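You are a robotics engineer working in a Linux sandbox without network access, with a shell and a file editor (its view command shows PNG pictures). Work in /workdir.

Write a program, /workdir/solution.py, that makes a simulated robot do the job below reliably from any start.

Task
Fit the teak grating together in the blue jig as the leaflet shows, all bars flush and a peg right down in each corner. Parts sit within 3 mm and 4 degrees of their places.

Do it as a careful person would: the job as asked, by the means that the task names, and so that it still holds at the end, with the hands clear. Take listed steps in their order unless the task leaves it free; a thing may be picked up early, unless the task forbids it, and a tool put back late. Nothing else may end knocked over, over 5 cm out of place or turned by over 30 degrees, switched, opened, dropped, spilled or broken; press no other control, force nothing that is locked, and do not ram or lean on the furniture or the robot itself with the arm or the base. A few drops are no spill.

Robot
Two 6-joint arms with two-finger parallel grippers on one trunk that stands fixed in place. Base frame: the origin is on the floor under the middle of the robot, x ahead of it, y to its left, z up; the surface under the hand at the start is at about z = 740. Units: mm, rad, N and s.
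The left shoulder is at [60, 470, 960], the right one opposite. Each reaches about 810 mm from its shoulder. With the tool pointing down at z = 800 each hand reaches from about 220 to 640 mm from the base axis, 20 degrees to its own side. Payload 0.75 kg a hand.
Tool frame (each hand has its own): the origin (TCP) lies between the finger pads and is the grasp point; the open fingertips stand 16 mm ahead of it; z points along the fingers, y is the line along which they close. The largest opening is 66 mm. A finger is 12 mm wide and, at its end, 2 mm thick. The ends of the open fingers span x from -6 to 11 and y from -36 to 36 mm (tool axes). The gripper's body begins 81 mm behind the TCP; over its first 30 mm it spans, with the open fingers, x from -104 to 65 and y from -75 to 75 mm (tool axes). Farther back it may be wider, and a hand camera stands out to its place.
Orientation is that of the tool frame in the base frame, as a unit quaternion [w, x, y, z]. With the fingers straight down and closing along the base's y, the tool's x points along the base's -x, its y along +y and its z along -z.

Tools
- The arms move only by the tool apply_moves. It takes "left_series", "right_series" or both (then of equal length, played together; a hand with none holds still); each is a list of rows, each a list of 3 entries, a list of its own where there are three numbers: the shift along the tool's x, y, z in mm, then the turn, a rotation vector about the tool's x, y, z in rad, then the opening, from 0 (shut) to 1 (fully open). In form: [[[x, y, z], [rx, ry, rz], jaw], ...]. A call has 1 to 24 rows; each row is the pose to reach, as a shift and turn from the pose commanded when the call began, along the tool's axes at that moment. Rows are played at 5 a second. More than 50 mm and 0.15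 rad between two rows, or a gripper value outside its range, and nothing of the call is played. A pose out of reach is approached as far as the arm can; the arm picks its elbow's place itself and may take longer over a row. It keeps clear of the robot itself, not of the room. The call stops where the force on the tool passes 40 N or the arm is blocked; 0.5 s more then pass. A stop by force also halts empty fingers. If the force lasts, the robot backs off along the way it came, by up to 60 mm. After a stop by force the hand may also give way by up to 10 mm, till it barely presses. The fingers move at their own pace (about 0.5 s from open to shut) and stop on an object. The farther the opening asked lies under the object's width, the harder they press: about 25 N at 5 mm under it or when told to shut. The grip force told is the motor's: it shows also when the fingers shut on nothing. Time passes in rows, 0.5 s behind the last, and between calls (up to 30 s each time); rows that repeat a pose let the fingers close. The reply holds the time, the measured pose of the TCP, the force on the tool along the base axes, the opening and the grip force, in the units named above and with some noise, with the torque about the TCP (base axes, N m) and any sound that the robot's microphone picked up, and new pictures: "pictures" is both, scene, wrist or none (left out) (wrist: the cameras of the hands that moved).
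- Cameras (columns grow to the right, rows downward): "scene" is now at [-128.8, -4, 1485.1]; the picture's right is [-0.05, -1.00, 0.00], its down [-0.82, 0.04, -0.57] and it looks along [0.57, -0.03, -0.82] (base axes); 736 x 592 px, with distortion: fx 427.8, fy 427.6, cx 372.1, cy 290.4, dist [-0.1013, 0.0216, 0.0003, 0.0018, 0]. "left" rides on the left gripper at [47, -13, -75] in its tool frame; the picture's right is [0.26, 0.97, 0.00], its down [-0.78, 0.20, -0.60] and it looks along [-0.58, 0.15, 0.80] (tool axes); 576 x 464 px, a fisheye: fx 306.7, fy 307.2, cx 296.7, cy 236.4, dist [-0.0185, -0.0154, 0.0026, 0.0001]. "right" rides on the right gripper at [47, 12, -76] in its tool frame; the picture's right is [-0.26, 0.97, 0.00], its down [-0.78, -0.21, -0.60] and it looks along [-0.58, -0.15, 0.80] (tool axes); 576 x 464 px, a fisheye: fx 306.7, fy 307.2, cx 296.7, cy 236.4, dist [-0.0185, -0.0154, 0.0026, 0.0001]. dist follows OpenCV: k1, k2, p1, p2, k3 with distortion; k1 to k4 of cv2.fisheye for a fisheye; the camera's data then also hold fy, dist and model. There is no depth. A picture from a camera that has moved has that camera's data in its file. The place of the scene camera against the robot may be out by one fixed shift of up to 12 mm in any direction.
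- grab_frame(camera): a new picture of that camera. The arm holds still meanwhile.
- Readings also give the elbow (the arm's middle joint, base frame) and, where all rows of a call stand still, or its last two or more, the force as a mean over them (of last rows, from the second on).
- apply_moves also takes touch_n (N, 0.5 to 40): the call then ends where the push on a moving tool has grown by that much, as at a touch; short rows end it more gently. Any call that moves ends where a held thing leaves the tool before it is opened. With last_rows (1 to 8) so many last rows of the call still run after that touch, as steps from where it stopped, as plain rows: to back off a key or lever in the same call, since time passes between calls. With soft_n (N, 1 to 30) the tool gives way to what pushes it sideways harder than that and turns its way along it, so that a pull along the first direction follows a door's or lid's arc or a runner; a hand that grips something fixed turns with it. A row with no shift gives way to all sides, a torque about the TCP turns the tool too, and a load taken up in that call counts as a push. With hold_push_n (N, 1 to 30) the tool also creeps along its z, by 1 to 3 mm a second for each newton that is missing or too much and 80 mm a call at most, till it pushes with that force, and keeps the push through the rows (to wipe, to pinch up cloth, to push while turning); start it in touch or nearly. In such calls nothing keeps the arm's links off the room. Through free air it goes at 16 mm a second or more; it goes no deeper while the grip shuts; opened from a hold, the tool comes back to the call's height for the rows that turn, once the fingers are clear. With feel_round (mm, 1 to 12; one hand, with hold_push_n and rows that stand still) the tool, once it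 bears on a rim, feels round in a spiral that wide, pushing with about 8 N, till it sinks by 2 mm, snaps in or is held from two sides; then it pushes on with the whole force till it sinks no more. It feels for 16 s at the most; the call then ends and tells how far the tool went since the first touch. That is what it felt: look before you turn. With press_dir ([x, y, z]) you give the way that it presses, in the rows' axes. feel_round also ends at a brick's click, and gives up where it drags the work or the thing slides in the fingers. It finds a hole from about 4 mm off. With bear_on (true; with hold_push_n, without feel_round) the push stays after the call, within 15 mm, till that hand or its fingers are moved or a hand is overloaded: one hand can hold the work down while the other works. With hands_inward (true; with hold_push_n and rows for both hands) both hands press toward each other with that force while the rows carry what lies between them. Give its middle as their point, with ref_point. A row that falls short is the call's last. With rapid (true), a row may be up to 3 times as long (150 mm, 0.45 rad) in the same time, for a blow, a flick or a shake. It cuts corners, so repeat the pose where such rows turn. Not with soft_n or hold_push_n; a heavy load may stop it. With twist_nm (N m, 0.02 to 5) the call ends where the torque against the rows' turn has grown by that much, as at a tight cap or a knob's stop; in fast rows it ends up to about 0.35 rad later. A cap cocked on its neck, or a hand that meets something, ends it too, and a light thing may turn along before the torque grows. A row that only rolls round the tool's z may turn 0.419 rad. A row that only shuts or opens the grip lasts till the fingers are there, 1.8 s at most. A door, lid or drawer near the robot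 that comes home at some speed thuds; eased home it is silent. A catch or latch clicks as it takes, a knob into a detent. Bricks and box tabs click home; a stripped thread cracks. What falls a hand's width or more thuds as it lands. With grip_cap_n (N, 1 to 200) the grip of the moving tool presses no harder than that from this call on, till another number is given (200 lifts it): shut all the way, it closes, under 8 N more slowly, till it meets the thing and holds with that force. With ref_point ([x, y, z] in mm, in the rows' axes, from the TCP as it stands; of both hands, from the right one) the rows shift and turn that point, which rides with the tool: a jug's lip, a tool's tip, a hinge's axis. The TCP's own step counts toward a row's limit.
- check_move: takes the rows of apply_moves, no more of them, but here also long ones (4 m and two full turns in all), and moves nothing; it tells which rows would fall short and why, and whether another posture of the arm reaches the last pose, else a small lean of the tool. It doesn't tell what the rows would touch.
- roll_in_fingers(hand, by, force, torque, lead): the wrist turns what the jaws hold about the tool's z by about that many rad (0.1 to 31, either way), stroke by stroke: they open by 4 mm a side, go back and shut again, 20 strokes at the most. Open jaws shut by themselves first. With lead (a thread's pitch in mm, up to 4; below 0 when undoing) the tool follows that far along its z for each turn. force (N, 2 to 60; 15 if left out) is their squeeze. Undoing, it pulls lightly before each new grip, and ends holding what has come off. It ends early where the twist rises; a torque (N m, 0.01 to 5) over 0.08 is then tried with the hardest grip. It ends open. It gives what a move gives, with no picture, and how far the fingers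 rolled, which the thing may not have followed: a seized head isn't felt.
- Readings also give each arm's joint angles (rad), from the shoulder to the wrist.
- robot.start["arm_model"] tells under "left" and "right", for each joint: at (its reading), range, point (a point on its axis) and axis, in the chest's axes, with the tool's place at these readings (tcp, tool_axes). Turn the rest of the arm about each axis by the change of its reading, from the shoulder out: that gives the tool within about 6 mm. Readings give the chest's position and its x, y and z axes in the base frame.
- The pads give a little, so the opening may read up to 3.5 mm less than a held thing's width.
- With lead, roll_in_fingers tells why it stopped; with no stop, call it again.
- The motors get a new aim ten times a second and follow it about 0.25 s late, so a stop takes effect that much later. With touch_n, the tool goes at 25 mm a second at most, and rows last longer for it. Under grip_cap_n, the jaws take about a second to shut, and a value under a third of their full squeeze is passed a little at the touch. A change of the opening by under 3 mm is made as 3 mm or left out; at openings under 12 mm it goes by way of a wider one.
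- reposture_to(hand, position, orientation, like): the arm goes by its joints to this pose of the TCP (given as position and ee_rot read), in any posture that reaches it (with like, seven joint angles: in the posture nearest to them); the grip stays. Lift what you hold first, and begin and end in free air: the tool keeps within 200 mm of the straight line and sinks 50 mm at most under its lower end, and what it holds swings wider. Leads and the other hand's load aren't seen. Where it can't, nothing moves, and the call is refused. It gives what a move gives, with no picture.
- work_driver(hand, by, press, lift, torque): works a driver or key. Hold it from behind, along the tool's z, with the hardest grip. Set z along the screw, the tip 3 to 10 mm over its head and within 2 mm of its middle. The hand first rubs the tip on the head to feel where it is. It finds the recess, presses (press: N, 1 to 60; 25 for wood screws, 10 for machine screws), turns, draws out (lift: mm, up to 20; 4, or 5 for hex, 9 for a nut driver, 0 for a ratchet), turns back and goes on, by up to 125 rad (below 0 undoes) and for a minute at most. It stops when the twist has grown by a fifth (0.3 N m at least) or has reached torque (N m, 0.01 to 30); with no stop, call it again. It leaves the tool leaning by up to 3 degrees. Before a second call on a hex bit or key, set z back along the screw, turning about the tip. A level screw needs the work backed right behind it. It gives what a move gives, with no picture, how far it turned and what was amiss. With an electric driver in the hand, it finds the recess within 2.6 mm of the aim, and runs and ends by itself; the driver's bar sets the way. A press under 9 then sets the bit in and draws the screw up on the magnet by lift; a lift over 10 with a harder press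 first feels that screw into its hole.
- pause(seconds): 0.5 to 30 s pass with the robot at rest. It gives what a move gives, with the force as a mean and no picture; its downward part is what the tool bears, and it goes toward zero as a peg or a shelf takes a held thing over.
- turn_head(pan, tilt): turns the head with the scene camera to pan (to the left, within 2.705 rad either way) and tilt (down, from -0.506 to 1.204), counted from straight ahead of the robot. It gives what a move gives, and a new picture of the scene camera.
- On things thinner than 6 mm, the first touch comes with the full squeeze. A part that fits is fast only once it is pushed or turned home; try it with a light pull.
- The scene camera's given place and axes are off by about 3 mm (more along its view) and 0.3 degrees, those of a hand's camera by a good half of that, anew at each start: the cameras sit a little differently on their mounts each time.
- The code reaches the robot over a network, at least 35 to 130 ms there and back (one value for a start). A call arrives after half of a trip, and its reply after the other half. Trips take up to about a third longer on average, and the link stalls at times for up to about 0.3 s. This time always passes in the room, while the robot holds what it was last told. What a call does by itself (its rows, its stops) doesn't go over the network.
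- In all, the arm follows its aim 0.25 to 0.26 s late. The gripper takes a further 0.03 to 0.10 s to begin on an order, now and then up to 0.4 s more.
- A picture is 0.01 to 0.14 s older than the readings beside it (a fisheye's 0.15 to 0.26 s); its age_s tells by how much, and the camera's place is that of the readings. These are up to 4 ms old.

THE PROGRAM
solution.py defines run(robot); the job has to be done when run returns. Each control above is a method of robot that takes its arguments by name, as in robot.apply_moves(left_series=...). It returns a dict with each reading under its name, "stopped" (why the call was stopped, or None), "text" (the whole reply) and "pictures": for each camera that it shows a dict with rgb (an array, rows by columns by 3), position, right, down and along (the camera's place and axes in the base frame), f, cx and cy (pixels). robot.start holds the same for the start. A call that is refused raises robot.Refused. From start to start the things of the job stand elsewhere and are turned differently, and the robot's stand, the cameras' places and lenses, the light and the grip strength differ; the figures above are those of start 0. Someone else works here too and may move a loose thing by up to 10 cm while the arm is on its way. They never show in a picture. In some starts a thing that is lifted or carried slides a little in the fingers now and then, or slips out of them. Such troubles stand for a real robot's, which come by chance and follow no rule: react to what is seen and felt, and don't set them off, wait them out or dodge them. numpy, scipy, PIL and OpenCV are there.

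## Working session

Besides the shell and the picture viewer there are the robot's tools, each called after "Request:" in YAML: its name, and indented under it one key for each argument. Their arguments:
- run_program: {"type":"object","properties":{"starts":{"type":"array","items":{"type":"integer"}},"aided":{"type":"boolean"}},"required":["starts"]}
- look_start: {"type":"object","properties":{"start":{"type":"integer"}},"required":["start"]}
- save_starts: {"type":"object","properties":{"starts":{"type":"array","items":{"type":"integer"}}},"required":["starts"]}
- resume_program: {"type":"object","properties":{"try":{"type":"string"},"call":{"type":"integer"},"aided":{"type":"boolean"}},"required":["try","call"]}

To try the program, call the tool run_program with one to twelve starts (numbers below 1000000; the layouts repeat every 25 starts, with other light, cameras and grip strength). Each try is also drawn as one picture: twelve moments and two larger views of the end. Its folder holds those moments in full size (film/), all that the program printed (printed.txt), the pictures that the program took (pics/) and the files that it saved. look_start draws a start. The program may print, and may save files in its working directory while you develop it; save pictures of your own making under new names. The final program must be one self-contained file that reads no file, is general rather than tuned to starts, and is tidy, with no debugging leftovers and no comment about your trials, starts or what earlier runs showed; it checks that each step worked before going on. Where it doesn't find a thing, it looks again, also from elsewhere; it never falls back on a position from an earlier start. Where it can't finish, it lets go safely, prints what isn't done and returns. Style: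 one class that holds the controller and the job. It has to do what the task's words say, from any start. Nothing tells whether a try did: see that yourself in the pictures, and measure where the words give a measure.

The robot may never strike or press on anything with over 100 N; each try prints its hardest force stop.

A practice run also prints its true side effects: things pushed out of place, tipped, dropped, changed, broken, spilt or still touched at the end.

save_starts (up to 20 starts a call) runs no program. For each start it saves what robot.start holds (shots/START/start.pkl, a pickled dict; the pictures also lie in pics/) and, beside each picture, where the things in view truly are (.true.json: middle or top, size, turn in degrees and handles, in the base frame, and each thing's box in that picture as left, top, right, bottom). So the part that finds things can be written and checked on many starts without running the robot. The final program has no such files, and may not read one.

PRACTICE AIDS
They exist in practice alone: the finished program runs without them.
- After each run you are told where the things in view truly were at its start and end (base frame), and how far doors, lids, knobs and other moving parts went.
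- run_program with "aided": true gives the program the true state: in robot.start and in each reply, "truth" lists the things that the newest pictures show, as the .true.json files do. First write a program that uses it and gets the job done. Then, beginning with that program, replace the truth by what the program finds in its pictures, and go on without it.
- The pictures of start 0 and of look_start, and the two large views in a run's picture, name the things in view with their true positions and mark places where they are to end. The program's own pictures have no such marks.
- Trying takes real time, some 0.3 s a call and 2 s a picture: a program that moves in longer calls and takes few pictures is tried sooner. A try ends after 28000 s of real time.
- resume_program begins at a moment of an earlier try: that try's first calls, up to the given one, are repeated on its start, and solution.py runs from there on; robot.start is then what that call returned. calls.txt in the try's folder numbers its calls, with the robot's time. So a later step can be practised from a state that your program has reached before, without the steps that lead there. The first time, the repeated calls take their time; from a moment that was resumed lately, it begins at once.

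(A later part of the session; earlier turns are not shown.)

```bash
cd /workdir && ls && cat build.py && wc -l src/* && cat src/a_geom.py
```

```text
V.pkl
V2.pkl
ba.py
base.py
base2.py
build.py
cal.py
cam.py
core.py
dev1.py
dev2.py
dev3.py
devlib.py
devrun.py
fing.py
kin.py
lay.py
log.txt
mont.py
pics
runs
shots
solution.py
src
start0
t1.py
t10.py
t11.py
t2.py
t3.py
t4.py
t5.py
t6.py
t7.py
t8.py
t9.py
v
vis.py
import sys,glob
core=''.join(open(f).read() for f in sorted(glob.glob('src/[a-z]_*.py')))
open('core.py','w').write(core)
open('solution.py','w').write(core+''.join('\n\n'+open(f).read() for f in sys.argv[1:]))
  160 src/a_geom.py
   92 src/b_parts.py
  243 src/c_vision.py
  211 src/d_search.py
   51 src/d_zgrips.py
  185 src/e_arm.py
  265 src/f_job.py
 1207 total
"""Fits the teak grating together in its jig.

Every part is found by fitting a model of its outline to the pictures. The arms are first
calibrated against the jig; each part is then picked, measured in the hand, steered over its
place, lowered, and checked before the next one is fetched.
Units are mm and rad; poses are 4 x 4 matrices in the base frame.
"""
from itertools import product
from types import SimpleNamespace as Record

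import cv2
import numpy as np
from scipy.spatial.transform import Rotation

# ---------------------------------------------------------------------------- poses


def shift(x=0.0, y=0.0, z=0.0):
    pose = np.eye(4)
    pose[:3, 3] = x, y, z
    return pose


def turn(axis, angle):
    """Rotation about the x (0), y (1) or z (2) axis."""
    pose, a, b = np.eye(4), (axis + 1) % 3, (axis + 2) % 3
    pose[a, a] = pose[b, b] = np.cos(angle)
    pose[b, a], pose[a, b] = np.sin(angle), -np.sin(angle)
    return pose


def from_twist(twist):
    """Pose from a shift followed by a rotation vector."""
    pose = shift(*twist[:3])
    pose[:3, :3] = cv2.Rodrigues(np.array(twist[3:], float))[0]
    return pose


def to_twist(pose):
    return np.r_[pose[:3, 3], Rotation.from_matrix(pose[:3, :3]).as_rotvec()]


def inverse(pose):
    result = np.eye(4)
    result[:3, :3] = pose[:3, :3].T
    result[:3, 3] = -pose[:3, 3] @ pose[:3, :3]
    return result


def carry(pose, points):
    return points @ pose[:3, :3].T + pose[:3, 3]


def difference(pose, reference):
    """Shift and turn, along the base axes, that take the reference to the pose."""
    rotation = Rotation.from_matrix(pose[:3, :3] @ reference[:3, :3].T)
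    return np.r_[pose[:3, 3] - reference[:3, 3], rotation.as_rotvec()]


def heading(vector):
    return np.arctan2(vector[1], vector[0])


def unit(vectors):
    return vectors / np.maximum(np.linalg.norm(vectors, axis=-1, keepdims=True), 1e-9)


def hand_down(yaw, pitch=0.0, lean=0.0):
    """Fingers down, hand camera looking along yaw, the fingers pitched forward."""
    return turn(2, yaw) @ turn(0, lean) @ turn(1, np.pi - pitch)


# ---------------------------------------------------------------------------- the arms

UPPER_ARM, ELBOW_OFFSET, FOREARM, HAND = 300.0, 60.0, 300.0, 199.8
JOINT_LOW = np.array([-3.0, -1.7, 0.36, -3.0, 0.12, -3.02])
JOINT_HIGH = np.array([3.0, 1.215, 2.9, 3.0, 2.17, 3.02])
CAMERA_MOUNT = {"left": (47.1, -12.55, -74.95, -0.5433, -0.4186, 1.2640),
                "right": (47.25, 12.65, -74.75, -0.4478, -0.5822, 1.7592)}
FULL_OPENING, FINGER_TIP = 66.0, 17.6
# Errors of an arm: joint offsets, sag of three joints, place of its base, place of its tool.
CALIBRATION_SPREAD = np.r_[[0.04] * 6, [0.015] * 3, [7.0] * 3, [0.006] * 3, [0.6] * 3, [0.003] * 3]


def shoulder(side):
    """side is 1 for the left arm and -1 for the right one."""
    return np.array([60.0, 470.0 * side, 960.0])


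def forward(side, q):
    """Tool pose at the six joint angles."""
    pose = shift(*shoulder(side)) @ turn(2, -side * q[0]) @ turn(1, q[1])
    pose = pose @ shift(ELBOW_OFFSET, 0, UPPER_ARM) @ turn(1, q[2]) @ shift(z=FOREARM)
    return pose @ turn(2, -side * q[3]) @ turn(1, q[4]) @ turn(2, -side * q[5]) @ shift(z=HAND)


def backward(side, pose):
    """Joint angles for a tool pose. Beyond reach the elbow angle falls below its limit."""
    wrist = pose[:3, 3] - HAND * pose[:3, 2] - shoulder(side)
    upper, skew = np.hypot(UPPER_ARM, ELBOW_OFFSET), np.arctan2(ELBOW_OFFSET, UPPER_ARM)
    cosine = (wrist @ wrist - upper ** 2 - FOREARM ** 2) / (2 * upper * FOREARM)
    bend = np.arccos(np.clip(cosine, -1, 1))
    slope = np.arctan2(np.hypot(wrist[0], wrist[1]), wrist[2])
    lift = slope - np.arctan2(FOREARM * np.sin(bend), upper + FOREARM * np.cos(bend)) - skew
    rest = (turn(2, heading(wrist)) @ turn(1, lift + bend + skew))[:3, :3].T @ pose[:3, :3]
    return np.array([-side * heading(wrist), lift, bend + skew, -side * heading(rest[:, 2]),
                     np.arccos(np.clip(rest[2, 2], -1, 1)),
                     -side * np.arctan2(rest[2, 1], -rest[2, 0])])


def gravity_loads(q):
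    """The load of the arm's weight on shoulder, elbow and wrist, each about 1 at its most."""
    upper, fore = np.sin(q[1] + 0.2), np.sin(q[1] + q[2])
    hand = np.sin(q[1] + q[2] + q[4] * np.cos(q[3]))
    return np.array([0.55 * upper + 0.35 * fore + 0.1 * hand, 0.75 * fore + 0.25 * hand, hand])


def joint_errors(q, errors):
    """How far the true joint angles lie from their readings."""
    sag = errors[6:9] * gravity_loads(q)
    return errors[:6] + [0, sag[0], sag[1], 0, sag[2], 0]


def friction_lag(q):
    """Command less reading of each joint while it moves in the negative and positive sense."""
    upper, elbow, _ = gravity_loads(q)
    return np.array([[-2, -4 - 50 * upper, -4 - 6 * elbow, -4, -6, -4],
                     [2, 2 - 11 * upper, 1, 4, 4, 4]]) / 1000


def resting_lag(q):
    """The command less reading that leaves the joints where they are."""
    return friction_lag(q).mean(0)


def base_error(side, errors):
    return shift(*shoulder(side)) @ from_twist(errors[9:15]) @ shift(*-shoulder(side))


def true_forward(side, q, errors):
    return (base_error(side, errors) @ forward(side, q + joint_errors(q, errors))
            @ from_twist(errors[15:]))


def true_backward(side, pose, errors):
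    q = backward(side, inverse(base_error(side, errors)) @ pose @ inverse(from_twist(errors[15:])))
    return q - joint_errors(q - joint_errors(q, errors), errors)


def slack(q):
    """Distance of the joints from their nearest limit."""
    return min((q - JOINT_LOW).min(), (JOINT_HIGH - q).min())


def jacobian(function, x, step=1e-5):
    """Derivative of a pose-valued function."""
    here = function(x)
    return np.array([difference(function(x + d), here) for d in step * np.eye(len(x))]).T / step
```

```bash
cd /workdir && cat src/b_parts.py src/c_vision.py
```

```text
# ---------------------------------------------------------------------------- the parts

TABLE, PLATE, BAR_HEIGHT, PEG_LENGTH, PEG_RADIUS = 740.0, 12.0, 20.0, 30.0, 5.0
PALE, BLUE, TEAK, OAK = range(4)
# log(red / green) and log(blue / green) of each material
CHROMA = np.array([[0.06, -0.21], [-0.26, 0.28], [0.45, -0.36], [0.2, -0.42]])


def solid(rings):
    """Edges of a convex solid through stacked rings of corners, with their faces' normals."""
    corners, n, top = np.concatenate(rings).astype(float), len(rings[0]), len(rings) - 1
    faces = [list(range(n))[::-1], list(range(top * n, top * n + n))]
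    faces += [[k + i, k + (i + 1) % n, k + n + (i + 1) % n, k + n + i]
              for k in range(0, top * n, n) for i in range(n)]
    sides = {}
    for face in faces:
        a, b, c, d = corners[face[:4]]
        for edge in zip(face, face[1:] + face[:1]):
            sides.setdefault(tuple(sorted(edge)), []).append(unit(np.cross(c - a, d - b)))
    return corners[np.array(list(sides))], np.array(list(sides.values()))


def block(centre, half, bottom, top, chamfer=(0.0, 0.0)):
    def ring(z, inset):
        return [[*(np.add(centre, np.subtract(half, inset) * corner)), z]
                for corner in ((-1, -1), (1, -1), (1, 1), (-1, 1))]
    return solid([ring(bottom, 0), ring(top - max(*chamfer, 0.5), 0), ring(top, chamfer)])


def model(solids, materials, axes=np.eye(3)):
    """A part made of solids; each is also bounded by slabs along the axes, for ray casting."""
    spans = [edges.reshape(-1, 3) @ axes.T for edges, _ in solids]
    return Record(edges=np.concatenate([edges for edges, _ in solids]),
                  normals=np.concatenate([normals for _, normals in solids]),
                  edge_material=np.repeat(materials, [len(edges) for edges, _ in solids]),
                  materials=np.array(materials), axes=axes,
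                  slabs=np.array([[span.min(0), span.max(0)] for span in spans]))


def jig_model():
    """The plate, long along x, with its fences and guide blocks, and the peg rack before it."""
    guides = [((154.3 * s, 0), (8, 96)) for s in (-1, 1)]
    guides += [((100 * s, 104.3 * t), (25, 8)) for s in (-1, 1) for t in (-1, 1)]
    guides += [((100 * s, 50 * t), (11, 15.7)) for s in (-1, 1) for t in (-1, 0, 1)]
    solids = [block((0, 0), (166, 116), 0, PLATE), block((0, 168), (100, 14), 0, PLATE)]
    solids += [block(*guide, PLATE, PLATE + 8, (2, 2)) for guide in guides]
    return model(solids, [BLUE] + [PALE] * (len(solids) - 1))


def bar_model(length, width):
    """Along x. Long bars have their teeth up, short ones down."""
    reach, up = (100, 1) if length > 200 else (50, -1)
    solids = [block((0, 0), (length / 2, width / 2), -BAR_HEIGHT / 2, 0)]
    solids += [block((x, 0), (15.6, width / 2), 0, BAR_HEIGHT / 2, (1.3, 0))
               for x in range(-reach, reach + 1, 50)]
    flip = np.array([1, up, up])
    bar = model([(edges * flip, normals * flip) for edges, normals in solids], [TEAK] * len(solids))
    bar.half = np.array([length, width, BAR_HEIGHT]) / 2
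    return bar


def peg_model():
    """Along z."""
    angles = np.arange(16) * np.pi / 8
    around = np.c_[np.cos(angles), np.sin(angles), 0 * angles]
    rings = [around * (PEG_RADIUS - inset) + [0, 0, end * (PEG_LENGTH / 2 - back)]
             for end, inset, back in ((-1, 1, 0), (-1, 0, 1), (1, 0, 1), (1, 1, 0))]
    peg = model([solid(rings)], [OAK], np.r_[around[:8], [[0, 0, 1]]])
    peg.half = np.array([PEG_RADIUS, PEG_RADIUS, PEG_LENGTH / 2])
    return peg


MODELS = {"jig": jig_model(), "peg": peg_model(),
          "long frame rail": bar_model(292, 30), "long bearer": bar_model(292, 18),
          "short frame rail": bar_model(192, 30), "cross slat": bar_model(192, 18)}


def thing(kind, pose):
    return Record(kind=kind, model=MODELS[kind], pose=pose)


def leaflet_steps():
    """Kind and pose in the jig of every part, in the order of assembly."""
    level, across = PLATE + BAR_HEIGHT / 2, turn(2, np.pi / 2)
    steps = [("long frame rail", shift(0, y, level)) for y in (-81, 81)]
    steps += [("long bearer", shift(0, y, level)) for y in (-25, 25)]
    steps += [("short frame rail", shift(x, 0, level) @ across) for x in (131, -131)]
    steps += [("cross slat", shift(x, 0, level) @ across) for x in (75, 25, -25, -75)]
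    return steps + [("peg", shift(x, y, PLATE + PEG_LENGTH / 2))
                    for y in (-81, 81) for x in (131, -131)]


# ---------------------------------------------------------------------------- pictures


def make_view(picture):
    """A picture with its lens and pose, and how far each pixel lies from the black robot."""
    rgb = picture["rgb"].astype(np.float32)
    smooth = cv2.GaussianBlur(rgb, (0, 0), 1.2)
    red, green, blue = np.moveaxis(smooth, 2, 0)
    value = smooth.max(2)
    dark = (value < 0.36 * np.percentile(value, 85)) & (red < 1.22 * green + 2) & (blue < 1.45 * red + 4)
    dark = cv2.morphologyEx(dark.astype(np.uint8), cv2.MORPH_OPEN, np.ones((7, 7), np.uint8))
    pose = shift(*picture["position"])
    axes = np.array([picture["right"], picture["down"], picture["along"]], float).T
    pose[:3, :3] = Rotation.from_matrix(axes).as_matrix()
    return Record(rgb=rgb, pose=pose, fisheye=picture["model"] == "fisheye",
                  focal=np.array([picture["f"], picture["fy"]]), dist=np.array(picture["dist"], float),
                  centre=np.array([picture["cx"], picture["cy"]]),
                  clear=cv2.distanceTransform(np.pad(1 - dark, 1), cv2.DIST_L2, 3)[1:-1, 1:-1])


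def project(view, points):
    """Pixels of points in the base frame; what lies behind the camera lands far outside."""
    local, k = carry(inverse(view.pose), points), view.dist
    if view.fisheye:
        radius = np.maximum(np.hypot(local[..., 0], local[..., 1]), 1e-9)
        angle = np.arctan2(radius, local[..., 2])
        bent = angle * np.polyval([*k[::-1], 1], np.minimum(angle ** 2, 2))
        return local[..., :2] * (bent / radius)[..., None] * view.focal + view.centre
    x, y = np.moveaxis(local[..., :2] / np.maximum(local[..., 2:], 1e-3), -1, 0)
    r2 = np.minimum(x * x + y * y, 3)
    gain = np.polyval([k[4], k[1], k[0], 1], r2)
    return np.stack([x * gain + 2 * k[2] * x * y + k[3] * (r2 + 2 * x * x),
                     y * gain + 2 * k[3] * x * y + k[2] * (r2 + 2 * y * y)], -1) * view.focal + view.centre


def rays(view, pixels):
    """Directions in the base frame through a list of pixels."""
    flat = (pixels - view.centre) / view.focal
    if view.fisheye:
        angle = bent = np.linalg.norm(flat, axis=1, keepdims=True)
        for _ in range(6):
            angle = bent / np.polyval([*view.dist[::-1], 1], np.minimum(angle ** 2, 2))
        local = np.c_[unit(flat) * np.sin(angle), np.cos(angle)]
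    else:
        flat = cv2.undistortPoints(flat[:, None], np.eye(3), view.dist)[:, 0]
        local = unit(np.c_[flat, np.ones(len(flat))])
    return local @ view.pose[:3, :3].T


def sample(image, pixels):
    """The image at a two-dimensional array of pixels; zero outside it."""
    return cv2.remap(image, np.clip(pixels, -9, 9999).astype(np.float32), None, cv2.INTER_LINEAR)


def chroma(rgb):
    logs = np.log(rgb + 6)
    return logs[..., ::2] - logs[..., 1:2]


def cast(scene, origin, directions):
    """Range, material and index of what each ray meets first; pale wood if it meets nothing."""
    nearest = np.full(len(directions), np.inf)
    material, index = np.full(len(directions), PALE), np.full(len(directions), -1)
    for i, item in enumerate(scene):
        axes = item.pose[:3, :3] @ item.model.axes.T
        slabs = item.model.slabs - (origin - item.pose[:3, 3]) @ axes
        rate = 1 / (directions @ axes + 1e-12)
        a, b = slabs[:, 0].min(0) * rate, slabs[:, 1].max(0) * rate
        near = np.flatnonzero(np.maximum(np.minimum(a, b).max(1), 0) < np.maximum(a, b).min(1))
        a, b = slabs[:, 0] * rate[near, None], slabs[:, 1] * rate[near, None]
        enter, leave = np.minimum(a, b).max(2), np.maximum(a, b).min(2)
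        enter[(enter >= leave) | (enter <= 0)] = np.inf
        hit = enter.min(1) < nearest[near]
        nearest[near[hit]], index[near[hit]] = enter.min(1)[hit], i
        material[near[hit]] = item.model.materials[enter.argmin(1)[hit]]
    return nearest, material, index


def outline(view, scene, item, spacing):
    """Points on the item's contour that the camera should see against another material."""
    shape, eye = item.model, carry(inverse(item.pose), view.pose[:3, 3])
    facing = np.einsum("ejk,ek->ej", shape.normals, eye - shape.edges[:, 0]) > 0
    edge = np.flatnonzero(facing[:, 0] != facing[:, 1])
    a, b = shape.edges[edge, 0], shape.edges[edge, 1]
    closest = np.linalg.norm(np.array([a, b, (a + b) / 2]) - eye, axis=2).min(0)
    counts = np.round(np.linalg.norm(b - a, axis=1) / closest * view.focal[0] / spacing).astype(int)
    if not counts.any():
        return None
    edge, a, b = (np.repeat(values, counts, 0) for values in (edge, a, b))
    local = a + (b - a) * np.concatenate([(np.arange(n) + 0.5) / n for n in counts if n])[:, None]
    pixel, ahead, outside = project(view, carry(item.pose, np.array(
        [local, local + 0.5 * unit(b - a), local + 0.3 * shape.normals[edge].sum(1)])))
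    normal = unit((ahead - pixel)[:, ::-1] * [1, -1])
    normal *= np.sign(((outside - pixel) * normal).sum(1))[:, None]
    distance = np.linalg.norm(local - eye, axis=1)
    keep = sample(view.clear, pixel[None])[0] > 4
    keep &= np.linalg.norm(ahead - pixel, axis=1) * distance > 0.1 * view.focal[0]
    if not keep.any():
        return None
    edge, local, pixel, normal, distance = (v[keep] for v in (edge, local, pixel, normal, distance))
    probes = rays(view, np.concatenate([pixel + step * normal for step in (2.2, 3.8, -2.2)]))
    ranges, material, index = (v.reshape(3, -1) for v in cast(scene, view.pose[:3, 3], probes))
    own, me = shape.edge_material[edge], [other is item for other in scene].index(True)
    keep = (material[0] != own) & (material[1] == material[0]) & (material[2] == own) & (index[2] == me)
    keep &= (ranges[0] > distance - np.where(index[0] == me, 8, 2)) & (ranges[2] > distance - 25)
    if not keep.any():
        return None
    return Record(item=item, local=local[keep], pixel=pixel[keep], normal=normal[keep],
                  contrast=(CHROMA[own] - CHROMA[material[0]])[keep])


def steepest(profiles):
    """Where each profile rises most, in samples from its middle."""
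    rise = np.diff(profiles, axis=1)
    rise = np.maximum(rise - 0.25 * rise.max(1, keepdims=True), 0) + 1e-9
    return rise @ (np.arange(rise.shape[1]) - (rise.shape[1] - 1) / 2) / rise.sum(1)


def seek_edges(view, contour, reach):
    """Looks across each contour point for the expected change of colour."""
    steps, rows = np.arange(-reach - 4, reach + 5), np.arange(len(contour.pixel))
    lines = contour.pixel[:, None] + steps[:, None] * contour.normal[:, None]
    along = (contour.normal[:, ::-1] * [-1, 1])[:, None]
    colours = sum(sample(view.rgb, lines + k * along) for k in (-1.2, 0, 1.2)) / 3
    free = sample(view.clear, lines) > 2
    likeness = np.einsum("nsk,nk->ns", chroma(colours), contour.contrast)
    likeness /= (contour.contrast ** 2).sum(1)[:, None]

    def at(values, k):
        return values[:, 4 + k:len(steps) - 4 + k]
    change = sum(at(likeness, -k) - at(likeness, k) for k in (1, 2, 3)) / 3
    change *= at(free, -3) & at(free, 0) & at(free, 3)
    best = (np.minimum(change, 1 + 0.2 * change) * (1 - 0.35 * (steps[4:-4] / reach) ** 2)).argmax(1)
    near = colours[rows[:, None], best[:, None] + np.arange(1, 8)]
    inner, outer = unit(near[:, :2].mean(1)), near[:, -2:].mean(1)
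    telling = outer - inner * (inner * outer).sum(1)[:, None]
    offset = best - reach + steepest(np.einsum("nsk,nk->ns", near, telling))
    contour.found = (change[rows, best] > 0.33) & (best > 0) & (best < 2 * reach)
    contour.seen = contour.pixel + contour.normal * offset[:, None]


def misfit(view, points, normals, seen):
    """Pixel error across each edge, and its change with a move of the edge's point."""
    pixels = project(view, points + np.r_[np.zeros((1, 3)), 0.05 * np.eye(3)][:, None])
    across = (pixels * normals).sum(2)
    return (seen * normals).sum(1) - across[0], (across[1:] - across[0]).T / 0.05


def twist_gradient(frame, points, gradient):
    """Turns a gradient for moves of points into one for a twist of the frame they ride on."""
    gradient = gradient @ frame[:3, :3]
    return np.c_[gradient, np.cross(carry(inverse(frame), points), gradient)]


def freedom(item, spread, frame=None):
    """Lets a fit move the item (or the view) by a twist of the frame, with that prior spread."""
    covariance = np.diag(np.square(spread)) if np.ndim(spread) == 1 else spread
    return Record(item=item, start=item.pose, frame=item.pose if frame is None else frame,
                  prior=np.linalg.inv(covariance + 1e-10 * np.eye(6)), twist=np.zeros(6))


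def resting(item, slide, spin):
    """The freedom of a thing that rests on a level surface."""
    return freedom(item, [slide, slide, 0, 0, 0, spin], shift(*item.pose[:3, 3]))


def fit(view, scene, items, freedoms, reaches):
    """Moves what is free until the items' outlines lie on the picture's edges.

    Each item is told how many of its contour points are in sight and how many were met.
    Returns the information that the picture holds on the twists.
    """
    twists = np.concatenate([free.twist for free in freedoms])
    prior = np.zeros((len(twists), len(twists)))
    for k, free in enumerate(freedoms):
        prior[6 * k:6 * k + 6, 6 * k:6 * k + 6] = free.prior
    information = 0 * prior
    for reach in reaches:
        for item in items:
            item.in_sight = item.met = 0
        contours = [outline(view, scene, item, 4 if reach < 6 else 6) for item in items]
        contours = [contour for contour in contours if contour]
        for contour in contours:
            seek_edges(view, contour, reach)
        for sharpness in (1, 1.5, 2.5):
            scale = max(0.5, reach / 3 / sharpness)
            information, pull = 0 * prior, -prior @ twists
            for contour in contours:
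                points = carry(contour.item.pose, contour.local)
                error, gradient = misfit(view, points, contour.normal, contour.seen)
                rows = np.zeros((len(error), len(twists)))
                for k, free in enumerate(freedoms):
                    if free.item is view or free.item is contour.item:
                        rows[:, 6 * k:6 * k + 6] = twist_gradient(
                            free.frame, points, -gradient if free.item is view else gradient)
                weight = contour.found / (1 + (error / scale) ** 2) ** 2 / (2 * scale) ** 2
                information += rows.T @ (rows * weight[:, None])
                pull += rows.T @ (weight * error)
                contour.item.in_sight = len(error)
                contour.item.met = int((contour.found & (abs(error) < 1.3)).sum())
            twists += np.linalg.solve(information + prior, pull)
            for free, twist in zip(freedoms, twists.reshape(-1, 6)):
                free.item.pose = free.frame @ from_twist(twist) @ inverse(free.frame) @ free.start
    return information


def agreement(item):
    """Share of the item's expected contour that the last fit met."""
    return item.met / (item.in_sight + 5)


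def fit_mount(picture, nominal, opening):
    """The hand camera's pose in the tool frame, from the outline of the open fingers."""
    view, lines = make_view(picture), []
    for s in (-1, 1):
        far, near = np.array([[x, s * (opening / 2 + 0.07), FINGER_TIP] for x in (-1.43, 8.4)])
        lines += [(far, [-0.356, 0.097 * s, -1], 2, 26, [-1, -3 * s, 0]),
                  (far, [1, 0, 0], 2, 8, [0, -s, 1]),
                  (near + [0, 2.09 * s, 0], [0.2, 0.432 * s, -1], 2, 26, [1, s, 0.5])]
    points, tangents, outward = np.concatenate(
        [[[start + t * np.array(way), way, out] for t in np.linspace(first, last, 8)]
         for start, way, first, last, out in lines]).transpose(1, 0, 2)
    grey, rows = view.rgb.mean(2), np.arange(len(points))
    prior, twist = np.diag([1.5 ** -2] * 3 + [0.003 ** -2] * 3), np.zeros(6)
    view.pose = nominal
    for reach in (20, 16, 12, 8, 6, 4, 3, 3):
        pixel, ahead, outside = project(view, np.array(
            [points, points + 0.3 * tangents, points + 0.2 * outward]))
        normal = unit((ahead - pixel)[:, ::-1] * [1, -1])
        normal *= np.sign(((outside - pixel) * normal).sum(1))[:, None]
        shades = sample(grey, pixel[:, None] + np.arange(-reach - 3, reach + 4)[:, None] * normal[:, None])
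        rise = np.log((shades[:, 5:-1] + 10) / (shades[:, 1:-5] + 10))
        best = rise.argmax(1)
        offset = best - reach + steepest(shades[rows[:, None], best[:, None] + np.arange(7)])
        error, gradient = misfit(view, points, normal, pixel + normal * offset[:, None])
        gradient = twist_gradient(nominal, points, -gradient)
        weight = 4 * (rise.max(1) > 0.6) / (1 + (error / max(0.5, reach / 3)) ** 2) ** 2
        twist += np.linalg.solve(gradient.T @ (gradient * weight[:, None]) + prior,
                                 gradient.T @ (weight * error) - prior @ twist)
        view.pose = nominal @ from_twist(twist)
    return view.pose, np.mean(abs(error) < 1)
```

```bash
cd /workdir && cat src/d_search.py src/d_zgrips.py
```

```text
# ---------------------------------------------------------------------------- searching the table

CELL = 2.0
GRID_START = np.array([150.0, -760.0])
GRID = np.stack(np.meshgrid(np.arange(400), np.arange(760), indexing="ij"), -1) * CELL + GRID_START


def from_above(view, image, z):
    """The image laid onto the table's grid at height z; rows run along x, columns along y."""
    return sample(image, project(view, np.dstack([GRID, np.full(GRID.shape[:2], z)])))


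def likeness(view, material):
    """Per pixel 0 for the pale table and 1 for the material, whatever the colour cast."""
    colours = chroma(cv2.GaussianBlur(view.rgb, (0, 0), 0.6))
    bright = view.rgb[..., 1] > np.percentile(view.rgb[..., 1], 75)
    contrast = CHROMA[material] - CHROMA[PALE]
    share = (colours - np.median(colours[bright], axis=0)) @ contrast / (contrast @ contrast)
    return np.where(view.clear > 1, share, 0).astype(np.float32)


def find_jig(view):
    blue = (from_above(view, likeness(view, BLUE), TABLE + PLATE) > 0.55).astype(np.uint8)
    blue = cv2.morphologyEx(blue, cv2.MORPH_OPEN, np.ones((3, 3), np.uint8))
    _, labels, stats, _ = cv2.connectedComponentsWithStats(blue)
    for label in 1 + np.argsort(-stats[1:, cv2.CC_STAT_AREA])[:3]:
        centre, size, angle = cv2.minAreaRect(GRID[labels == label].astype(np.float32))
        yaw = np.radians(angle + 90 * (size[0] < size[1])) % np.pi
        jig = thing("jig", shift(*centre, TABLE) @ turn(2, yaw))
        fit(view, [jig], [jig], [resting(jig, 20, 0.1)], (8, 5, 3, 3))
        if jig.met > 30 and agreement(jig) > 0.5:
            return jig
    return None


def find_leaflet(view, jig):
    """A box that fills the room of the white leaflet, which leans back behind the jig."""
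    offset = GRID - jig.pose[:2, 3]
    white = from_above(view, likeness(view, BLUE), TABLE) > 0.2
    white &= (offset[..., 0] > 135) & (abs(offset[..., 1]) < 450)
    white = cv2.morphologyEx(white.astype(np.uint8), cv2.MORPH_OPEN, np.ones((5, 5), np.uint8))
    count, labels, stats, _ = cv2.connectedComponentsWithStats(white)
    if count < 2 or stats[1:, cv2.CC_STAT_AREA].max() < 3000:
        return None
    white = labels == 1 + stats[1:, cv2.CC_STAT_AREA].argmax()
    columns = np.flatnonzero(white.any(0))
    front = GRID[white.argmax(0)[columns], columns]
    slope = np.median(front[20:, 0] - front[:-20, 0]) / (20 * CELL)
    depth = front[:, 0] - slope * front[:, 1]
    ends = front[abs(depth - np.median(depth)) < 12][[0, -1]]
    face = shift(*ends.mean(0), TABLE) @ turn(2, -np.arctan(slope)) @ turn(1, 0.5)
    return face @ shift(100, 0, 120), np.array([100, np.linalg.norm(ends[1] - ends[0]) / 2 + 15, 220])


def oblongs(evidence, sizes, turns, least):
    """Places where an oblong of one of the sizes stands out: score, size and pose, best first."""
    side, found = int(np.hypot(*evidence.shape)), []
    for yaw in np.arange(turns) * np.pi / turns:
        # The map is turned so that an oblong of this heading runs along its columns.
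        axes = turn(2, yaw)[:2, :2]
        origin = np.array(evidence.shape) / 2 - axes @ [side / 2, side / 2]
        turned = cv2.warpAffine(evidence, np.c_[axes[::-1, ::-1], origin[::-1]], (side, side),
                                flags=cv2.INTER_LINEAR | cv2.WARP_INVERSE_MAP)
        for size in sizes:
            length, width = (int(extent / CELL) | 1 for extent in size)
            strip, cap = cv2.blur(turned, (3, length)), cv2.blur(turned, (width, 3))
            rim = sum(np.roll(strip, s * (width // 2 + 4), 1) + np.roll(cap, s * (length // 2 + 4), 0)
                      for s in (-1, 1))
            score = cv2.blur(turned, (width, length)) - 0.35 * rim
            peaks = (score > least) & (score == cv2.dilate(score, np.ones((11, 7), np.uint8)))
            found += [(score[tuple(cell)], size,
                       shift(*GRID_START + CELL * (origin + axes @ cell)) @ turn(2, yaw))
                      for cell in np.argwhere(peaks)]
    return sorted(found, key=lambda match: -match[0])


def overlaps(item, others):
    """Whether the item's long axis runs through any of the others."""
    axis = np.eye(3)[item.model.half.argmax()] * (item.model.half - 4)
    spine = carry(item.pose, np.linspace(-1, 1, 31)[:, None] * axis)
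    return gaps(spine, boxes_of(others)).min() < 2


def find_bars(view, kinds, known):
    """Finds bars of these kinds on the table by their teak colour, best match first."""
    teak = np.clip(2.5 * (likeness(view, TEAK) - 0.15), 0, 1)
    teak = np.min([from_above(view, teak, TABLE + z) for z in (7, 14)], axis=0)
    bars, sizes = [], {(2 * MODELS[kind].half[0], 22) for kind in kinds}
    for _, (length, _), place in oblongs(teak, sizes, 60, 0.45):
        guesses = [thing(kind, shift(z=TABLE + BAR_HEIGHT / 2) @ place) for kind in sorted(set(kinds))
                   if 2 * MODELS[kind].half[0] == length]
        if overlaps(guesses[0], known + bars):
            continue
        for bar in guesses:
            fit(view, known + bars + [bar], [bar], [resting(bar, 6, 0.04)], (4, 3, 3))
        bar = max(guesses, key=agreement)
        if agreement(bar) > 0.5 and [b.kind for b in bars].count(bar.kind) < kinds.count(bar.kind):
            bars.append(bar)
    return bars


def oak_marks(view):
    """Per pixel up to 1 where a small thing is yellower than its surroundings, but not teak."""
    oak, teak = likeness(view, OAK), likeness(view, TEAK)
    reddish = cv2.dilate((teak > 0.15 + 0.42 * np.maximum(oak, 0)).astype(np.uint8), np.ones((3, 3)))
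    ground = cv2.medianBlur((np.clip(oak + 1, 0.9, 2) * 120).astype(np.uint8), 61) / 120 - 1
    return (np.clip(2.5 * (oak - np.minimum(ground, 0.4)), 0, 1) * (1 - reddish)).astype(np.float32)


def find_pegs(views, known, floor=TABLE):
    """Finds pegs that stand or lie on the floor's level, from where the views agree on oak."""
    marks, levels = [oak_marks(view) for view in views], []
    for z in floor + np.array([PEG_RADIUS, PEG_LENGTH / 2, PEG_LENGTH - 4]):
        total, weights = 0, 1e-4
        for view, mark in zip(views, marks):
            seen = from_above(view, np.dstack([mark, (view.clear > 2).astype(np.float32)]), z)
            offset = np.linalg.norm(GRID - view.pose[:2, 3], axis=2)
            weight = seen[..., 1] * (150 / np.hypot(offset, view.pose[2, 3] - z)) ** 2
            total, weights = total + weight * np.sqrt(seen[..., 0]), weights + weight
        levels.append(((total / (weights + 0.02)) ** 2).astype(np.float32))
    guesses = [shift(z=floor + PEG_LENGTH / 2) @ place for _, _, place
               in oblongs(np.minimum(levels[1], levels[2]), [(6, 6)], 1, 0.3)[:8]]
    guesses += [shift(z=floor + PEG_RADIUS) @ place @ turn(1, np.pi / 2) for _, _, place
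                in oblongs(levels[0], [(26, 6)], 18, 0.3)[:12]]
    guesses = [thing("peg", pose) for pose in guesses]
    for peg in guesses:
        met = in_sight = 0
        for view in sorted(views, key=lambda v: -np.linalg.norm(v.pose[:3, 3] - peg.pose[:3, 3]))[-4:]:
            fit(view, known + [peg], [peg], [resting(peg, 1.5, 0.1)], (3, 3))
            met, in_sight = met + peg.met, in_sight + peg.in_sight
        peg.met, peg.in_sight = met, in_sight
    pegs = []
    for peg in sorted(guesses, key=agreement, reverse=True):
        if agreement(peg) > 0.2 and not overlaps(peg, [k for k in known if k.kind != "jig"] + pegs):
            pegs.append(peg)
    return pegs


# ---------------------------------------------------------------------------- keeping clear


def boxes_of(items):
    """Pose and half size of a box round each solid of the items."""
    boxes = []
    for item in items:
        if item.kind == "peg":
            boxes.append((item.pose, item.model.half))
        else:
            boxes += [(item.pose @ shift(*(low + high) / 2), (high - low) / 2)
                      for low, high in item.model.slabs]
    return boxes


def gaps(points, boxes):
    """Distance of each point from the nearest box or the table; negative inside."""
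    nearest = points[:, 2] - TABLE
    middle = points.mean(0)
    extent = np.linalg.norm(points - middle, axis=1).max() + 40
    for pose, half in boxes:
        if (abs((middle - pose[:3, 3]) @ pose[:3, :3]) - half).max() < extent:
            nearest = np.minimum(nearest, (abs((points - pose[:3, 3]) @ pose[:3, :3]) - half).max(1))
    return nearest


def cage(low, high, spacing):
    """Points on the surface of a box."""
    ticks = [np.linspace(a, b, int(np.ceil((b - a) / spacing)) + 1) for a, b in zip(low, high)]
    points = np.array(list(product(*ticks)))
    return points[((points == low) | (points == high)).any(1)]


HAND_BODY = np.concatenate([cage((-30, -75, -105), (30, 75, -80), 15),
                            cage((30, -25, -98), (66, 25, -70), 12),
                            cage((-105, -22, -140), (-50, 22, -103), 20),
                            cage((-40, -40, -230), (40, 40, -105), 40)])


def finger_points(opening):
    """Points on both fingers, in the tool frame."""
    return np.array([[x, s * (opening / 2 + y), FINGER_TIP - t]
                     for t in (0, 4, 8, 13, 19, 26, 34, 43, 52, 62, 72, 85) for s in (-1, 1)
                     for x in np.linspace(-1.5 - 0.4 * t, 8.5 + 0.25 * t, 2 + t // 14)
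                     for y in (0, min(2.1 + 0.43 * t, 28))])


def stance(side, pose):
    """A pose as the wrist's bearing, range and height, and the hand's yaw, pitch and lean."""
    wrist = pose[:3, 3] - HAND * pose[:3, 2] - shoulder(side)
    yaw, lean, pitch = Rotation.from_matrix((pose @ hand_down(0))[:3, :3]).as_euler("ZXY")
    yaw = (yaw - heading(wrist) + np.pi) % (2 * np.pi) - np.pi
    return np.array([heading(wrist), np.hypot(*wrist[:2]), wrist[2], yaw, -pitch, lean])


def from_stance(side, bearing, distance, height, yaw, pitch, lean):
    wrist = shoulder(side) + [distance * np.cos(bearing), distance * np.sin(bearing), height]
    return shift(*wrist) @ hand_down(bearing + yaw, pitch, lean) @ shift(z=HAND)


def route(side, start, goal, rise, retreat):
    """Poses from start to goal that keep a load level, arched up and toward the shoulder."""
    first, last = stance(side, start), stance(side, goal)
    change = last - first
    length = np.linalg.norm(goal[:3, 3] - start[:3, 3]) + 2 * max(rise, retreat)
    turning = abs(change[0] + change[3]) + np.hypot(change[4], change[5])
    poses = []
    for t in np.linspace(0, 1, int(max(length / 28, turning / 0.085, abs(change[3]) / 0.12)) + 2)[1:]:
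        arch = min(1, 3 * t, 3 - 3 * t) * np.array([0, -retreat, rise, 0, 0, 0])
        poses.append(from_stance(side, *(first + t * change + arch)))
    return poses


# ---------------------------------------------------------------------------- grips

TIP = shift(3.5, 0, FINGER_TIP)


def grip(hand, width, play, cost, leans=(0.0,)):
    """hand: the fingertips' pose in the part. play: the open fingers' room on either side."""
    return Record(pose=hand @ inverse(TIP), width=width, opening=width + 2 * play, cost=cost, leans=leans)


def grips_for(kind):
    """The ways to hold a part; pitching the hand gains reach."""
    length, width, height = MODELS[kind].half
    if kind == "peg":
        return [grip(shift(2.5 * np.sin(pitch), 0, height - 7.5) @ hand_down(0, pitch), 2 * width, 7,
                     3 * abs(pitch - 0.2)) for pitch in (0.2, 0.35, 0.5, 0.65, 0.77, 0.87)]
    grips = [grip(shift(4 * np.sin(pitch) - offset, 0, 0.5) @ hand_down(0, pitch), 2 * width, 6,
                  cost + 2 * pitch, (0.0, 0.18, -0.18, 0.34, -0.34, 0.45, -0.45, 0.55, -0.55))
             for offset, cost in ([(100, 0.3), (50, 0), (0, 0.5)] if length > 100 else [(50, 0), (0, 1.5)])
             for pitch in (0.05, 0.25, 0.45, 0.62, 0.75)]
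    if length > 100:
        grips += [grip(shift(offset, 3 * np.sin(pitch), 2 + 5 * np.sin(pitch)) @ hand_down(np.pi / 2, pitch),
                       31.2, 4.5, 2 + abs(offset) / 100 + 2 * pitch)
                  for offset in (-100, -50, 0, 50, 100) for pitch in (0.2, 0.45, 0.65, 0.8)]
    return grips


def leaning(hold, lean):
    """The tool's pose in a bar that it takes with the hand leant over sideways.

    The lower finger reaches well down the bar's side; the jaws then roll the bar into line.
    """
    pivot = shift(0, np.sign(lean) * -hold.width / 2, 0)
    return shift(z=-min(12 * abs(lean), 4.5)) @ pivot @ turn(0, lean) @ inverse(pivot) @ hold.pose


def likenesses(kind):
    """The turns that leave a part looking the same."""
    if kind != "peg":
        return [np.eye(4), turn(2, np.pi)]
    return [turn(0, flip) @ turn(2, spin) for flip in (0, np.pi) for spin in np.arange(24) * np.pi / 12]


def ends(kind):
    """The points of a part that decide whether it goes into its place."""
    length, _, height = MODELS[kind].half
    if kind == "peg":
        return np.array([[0, 0, -height]])
    return np.array([[15 - length, 0, 0], [length - 15, 0, 0]])
```

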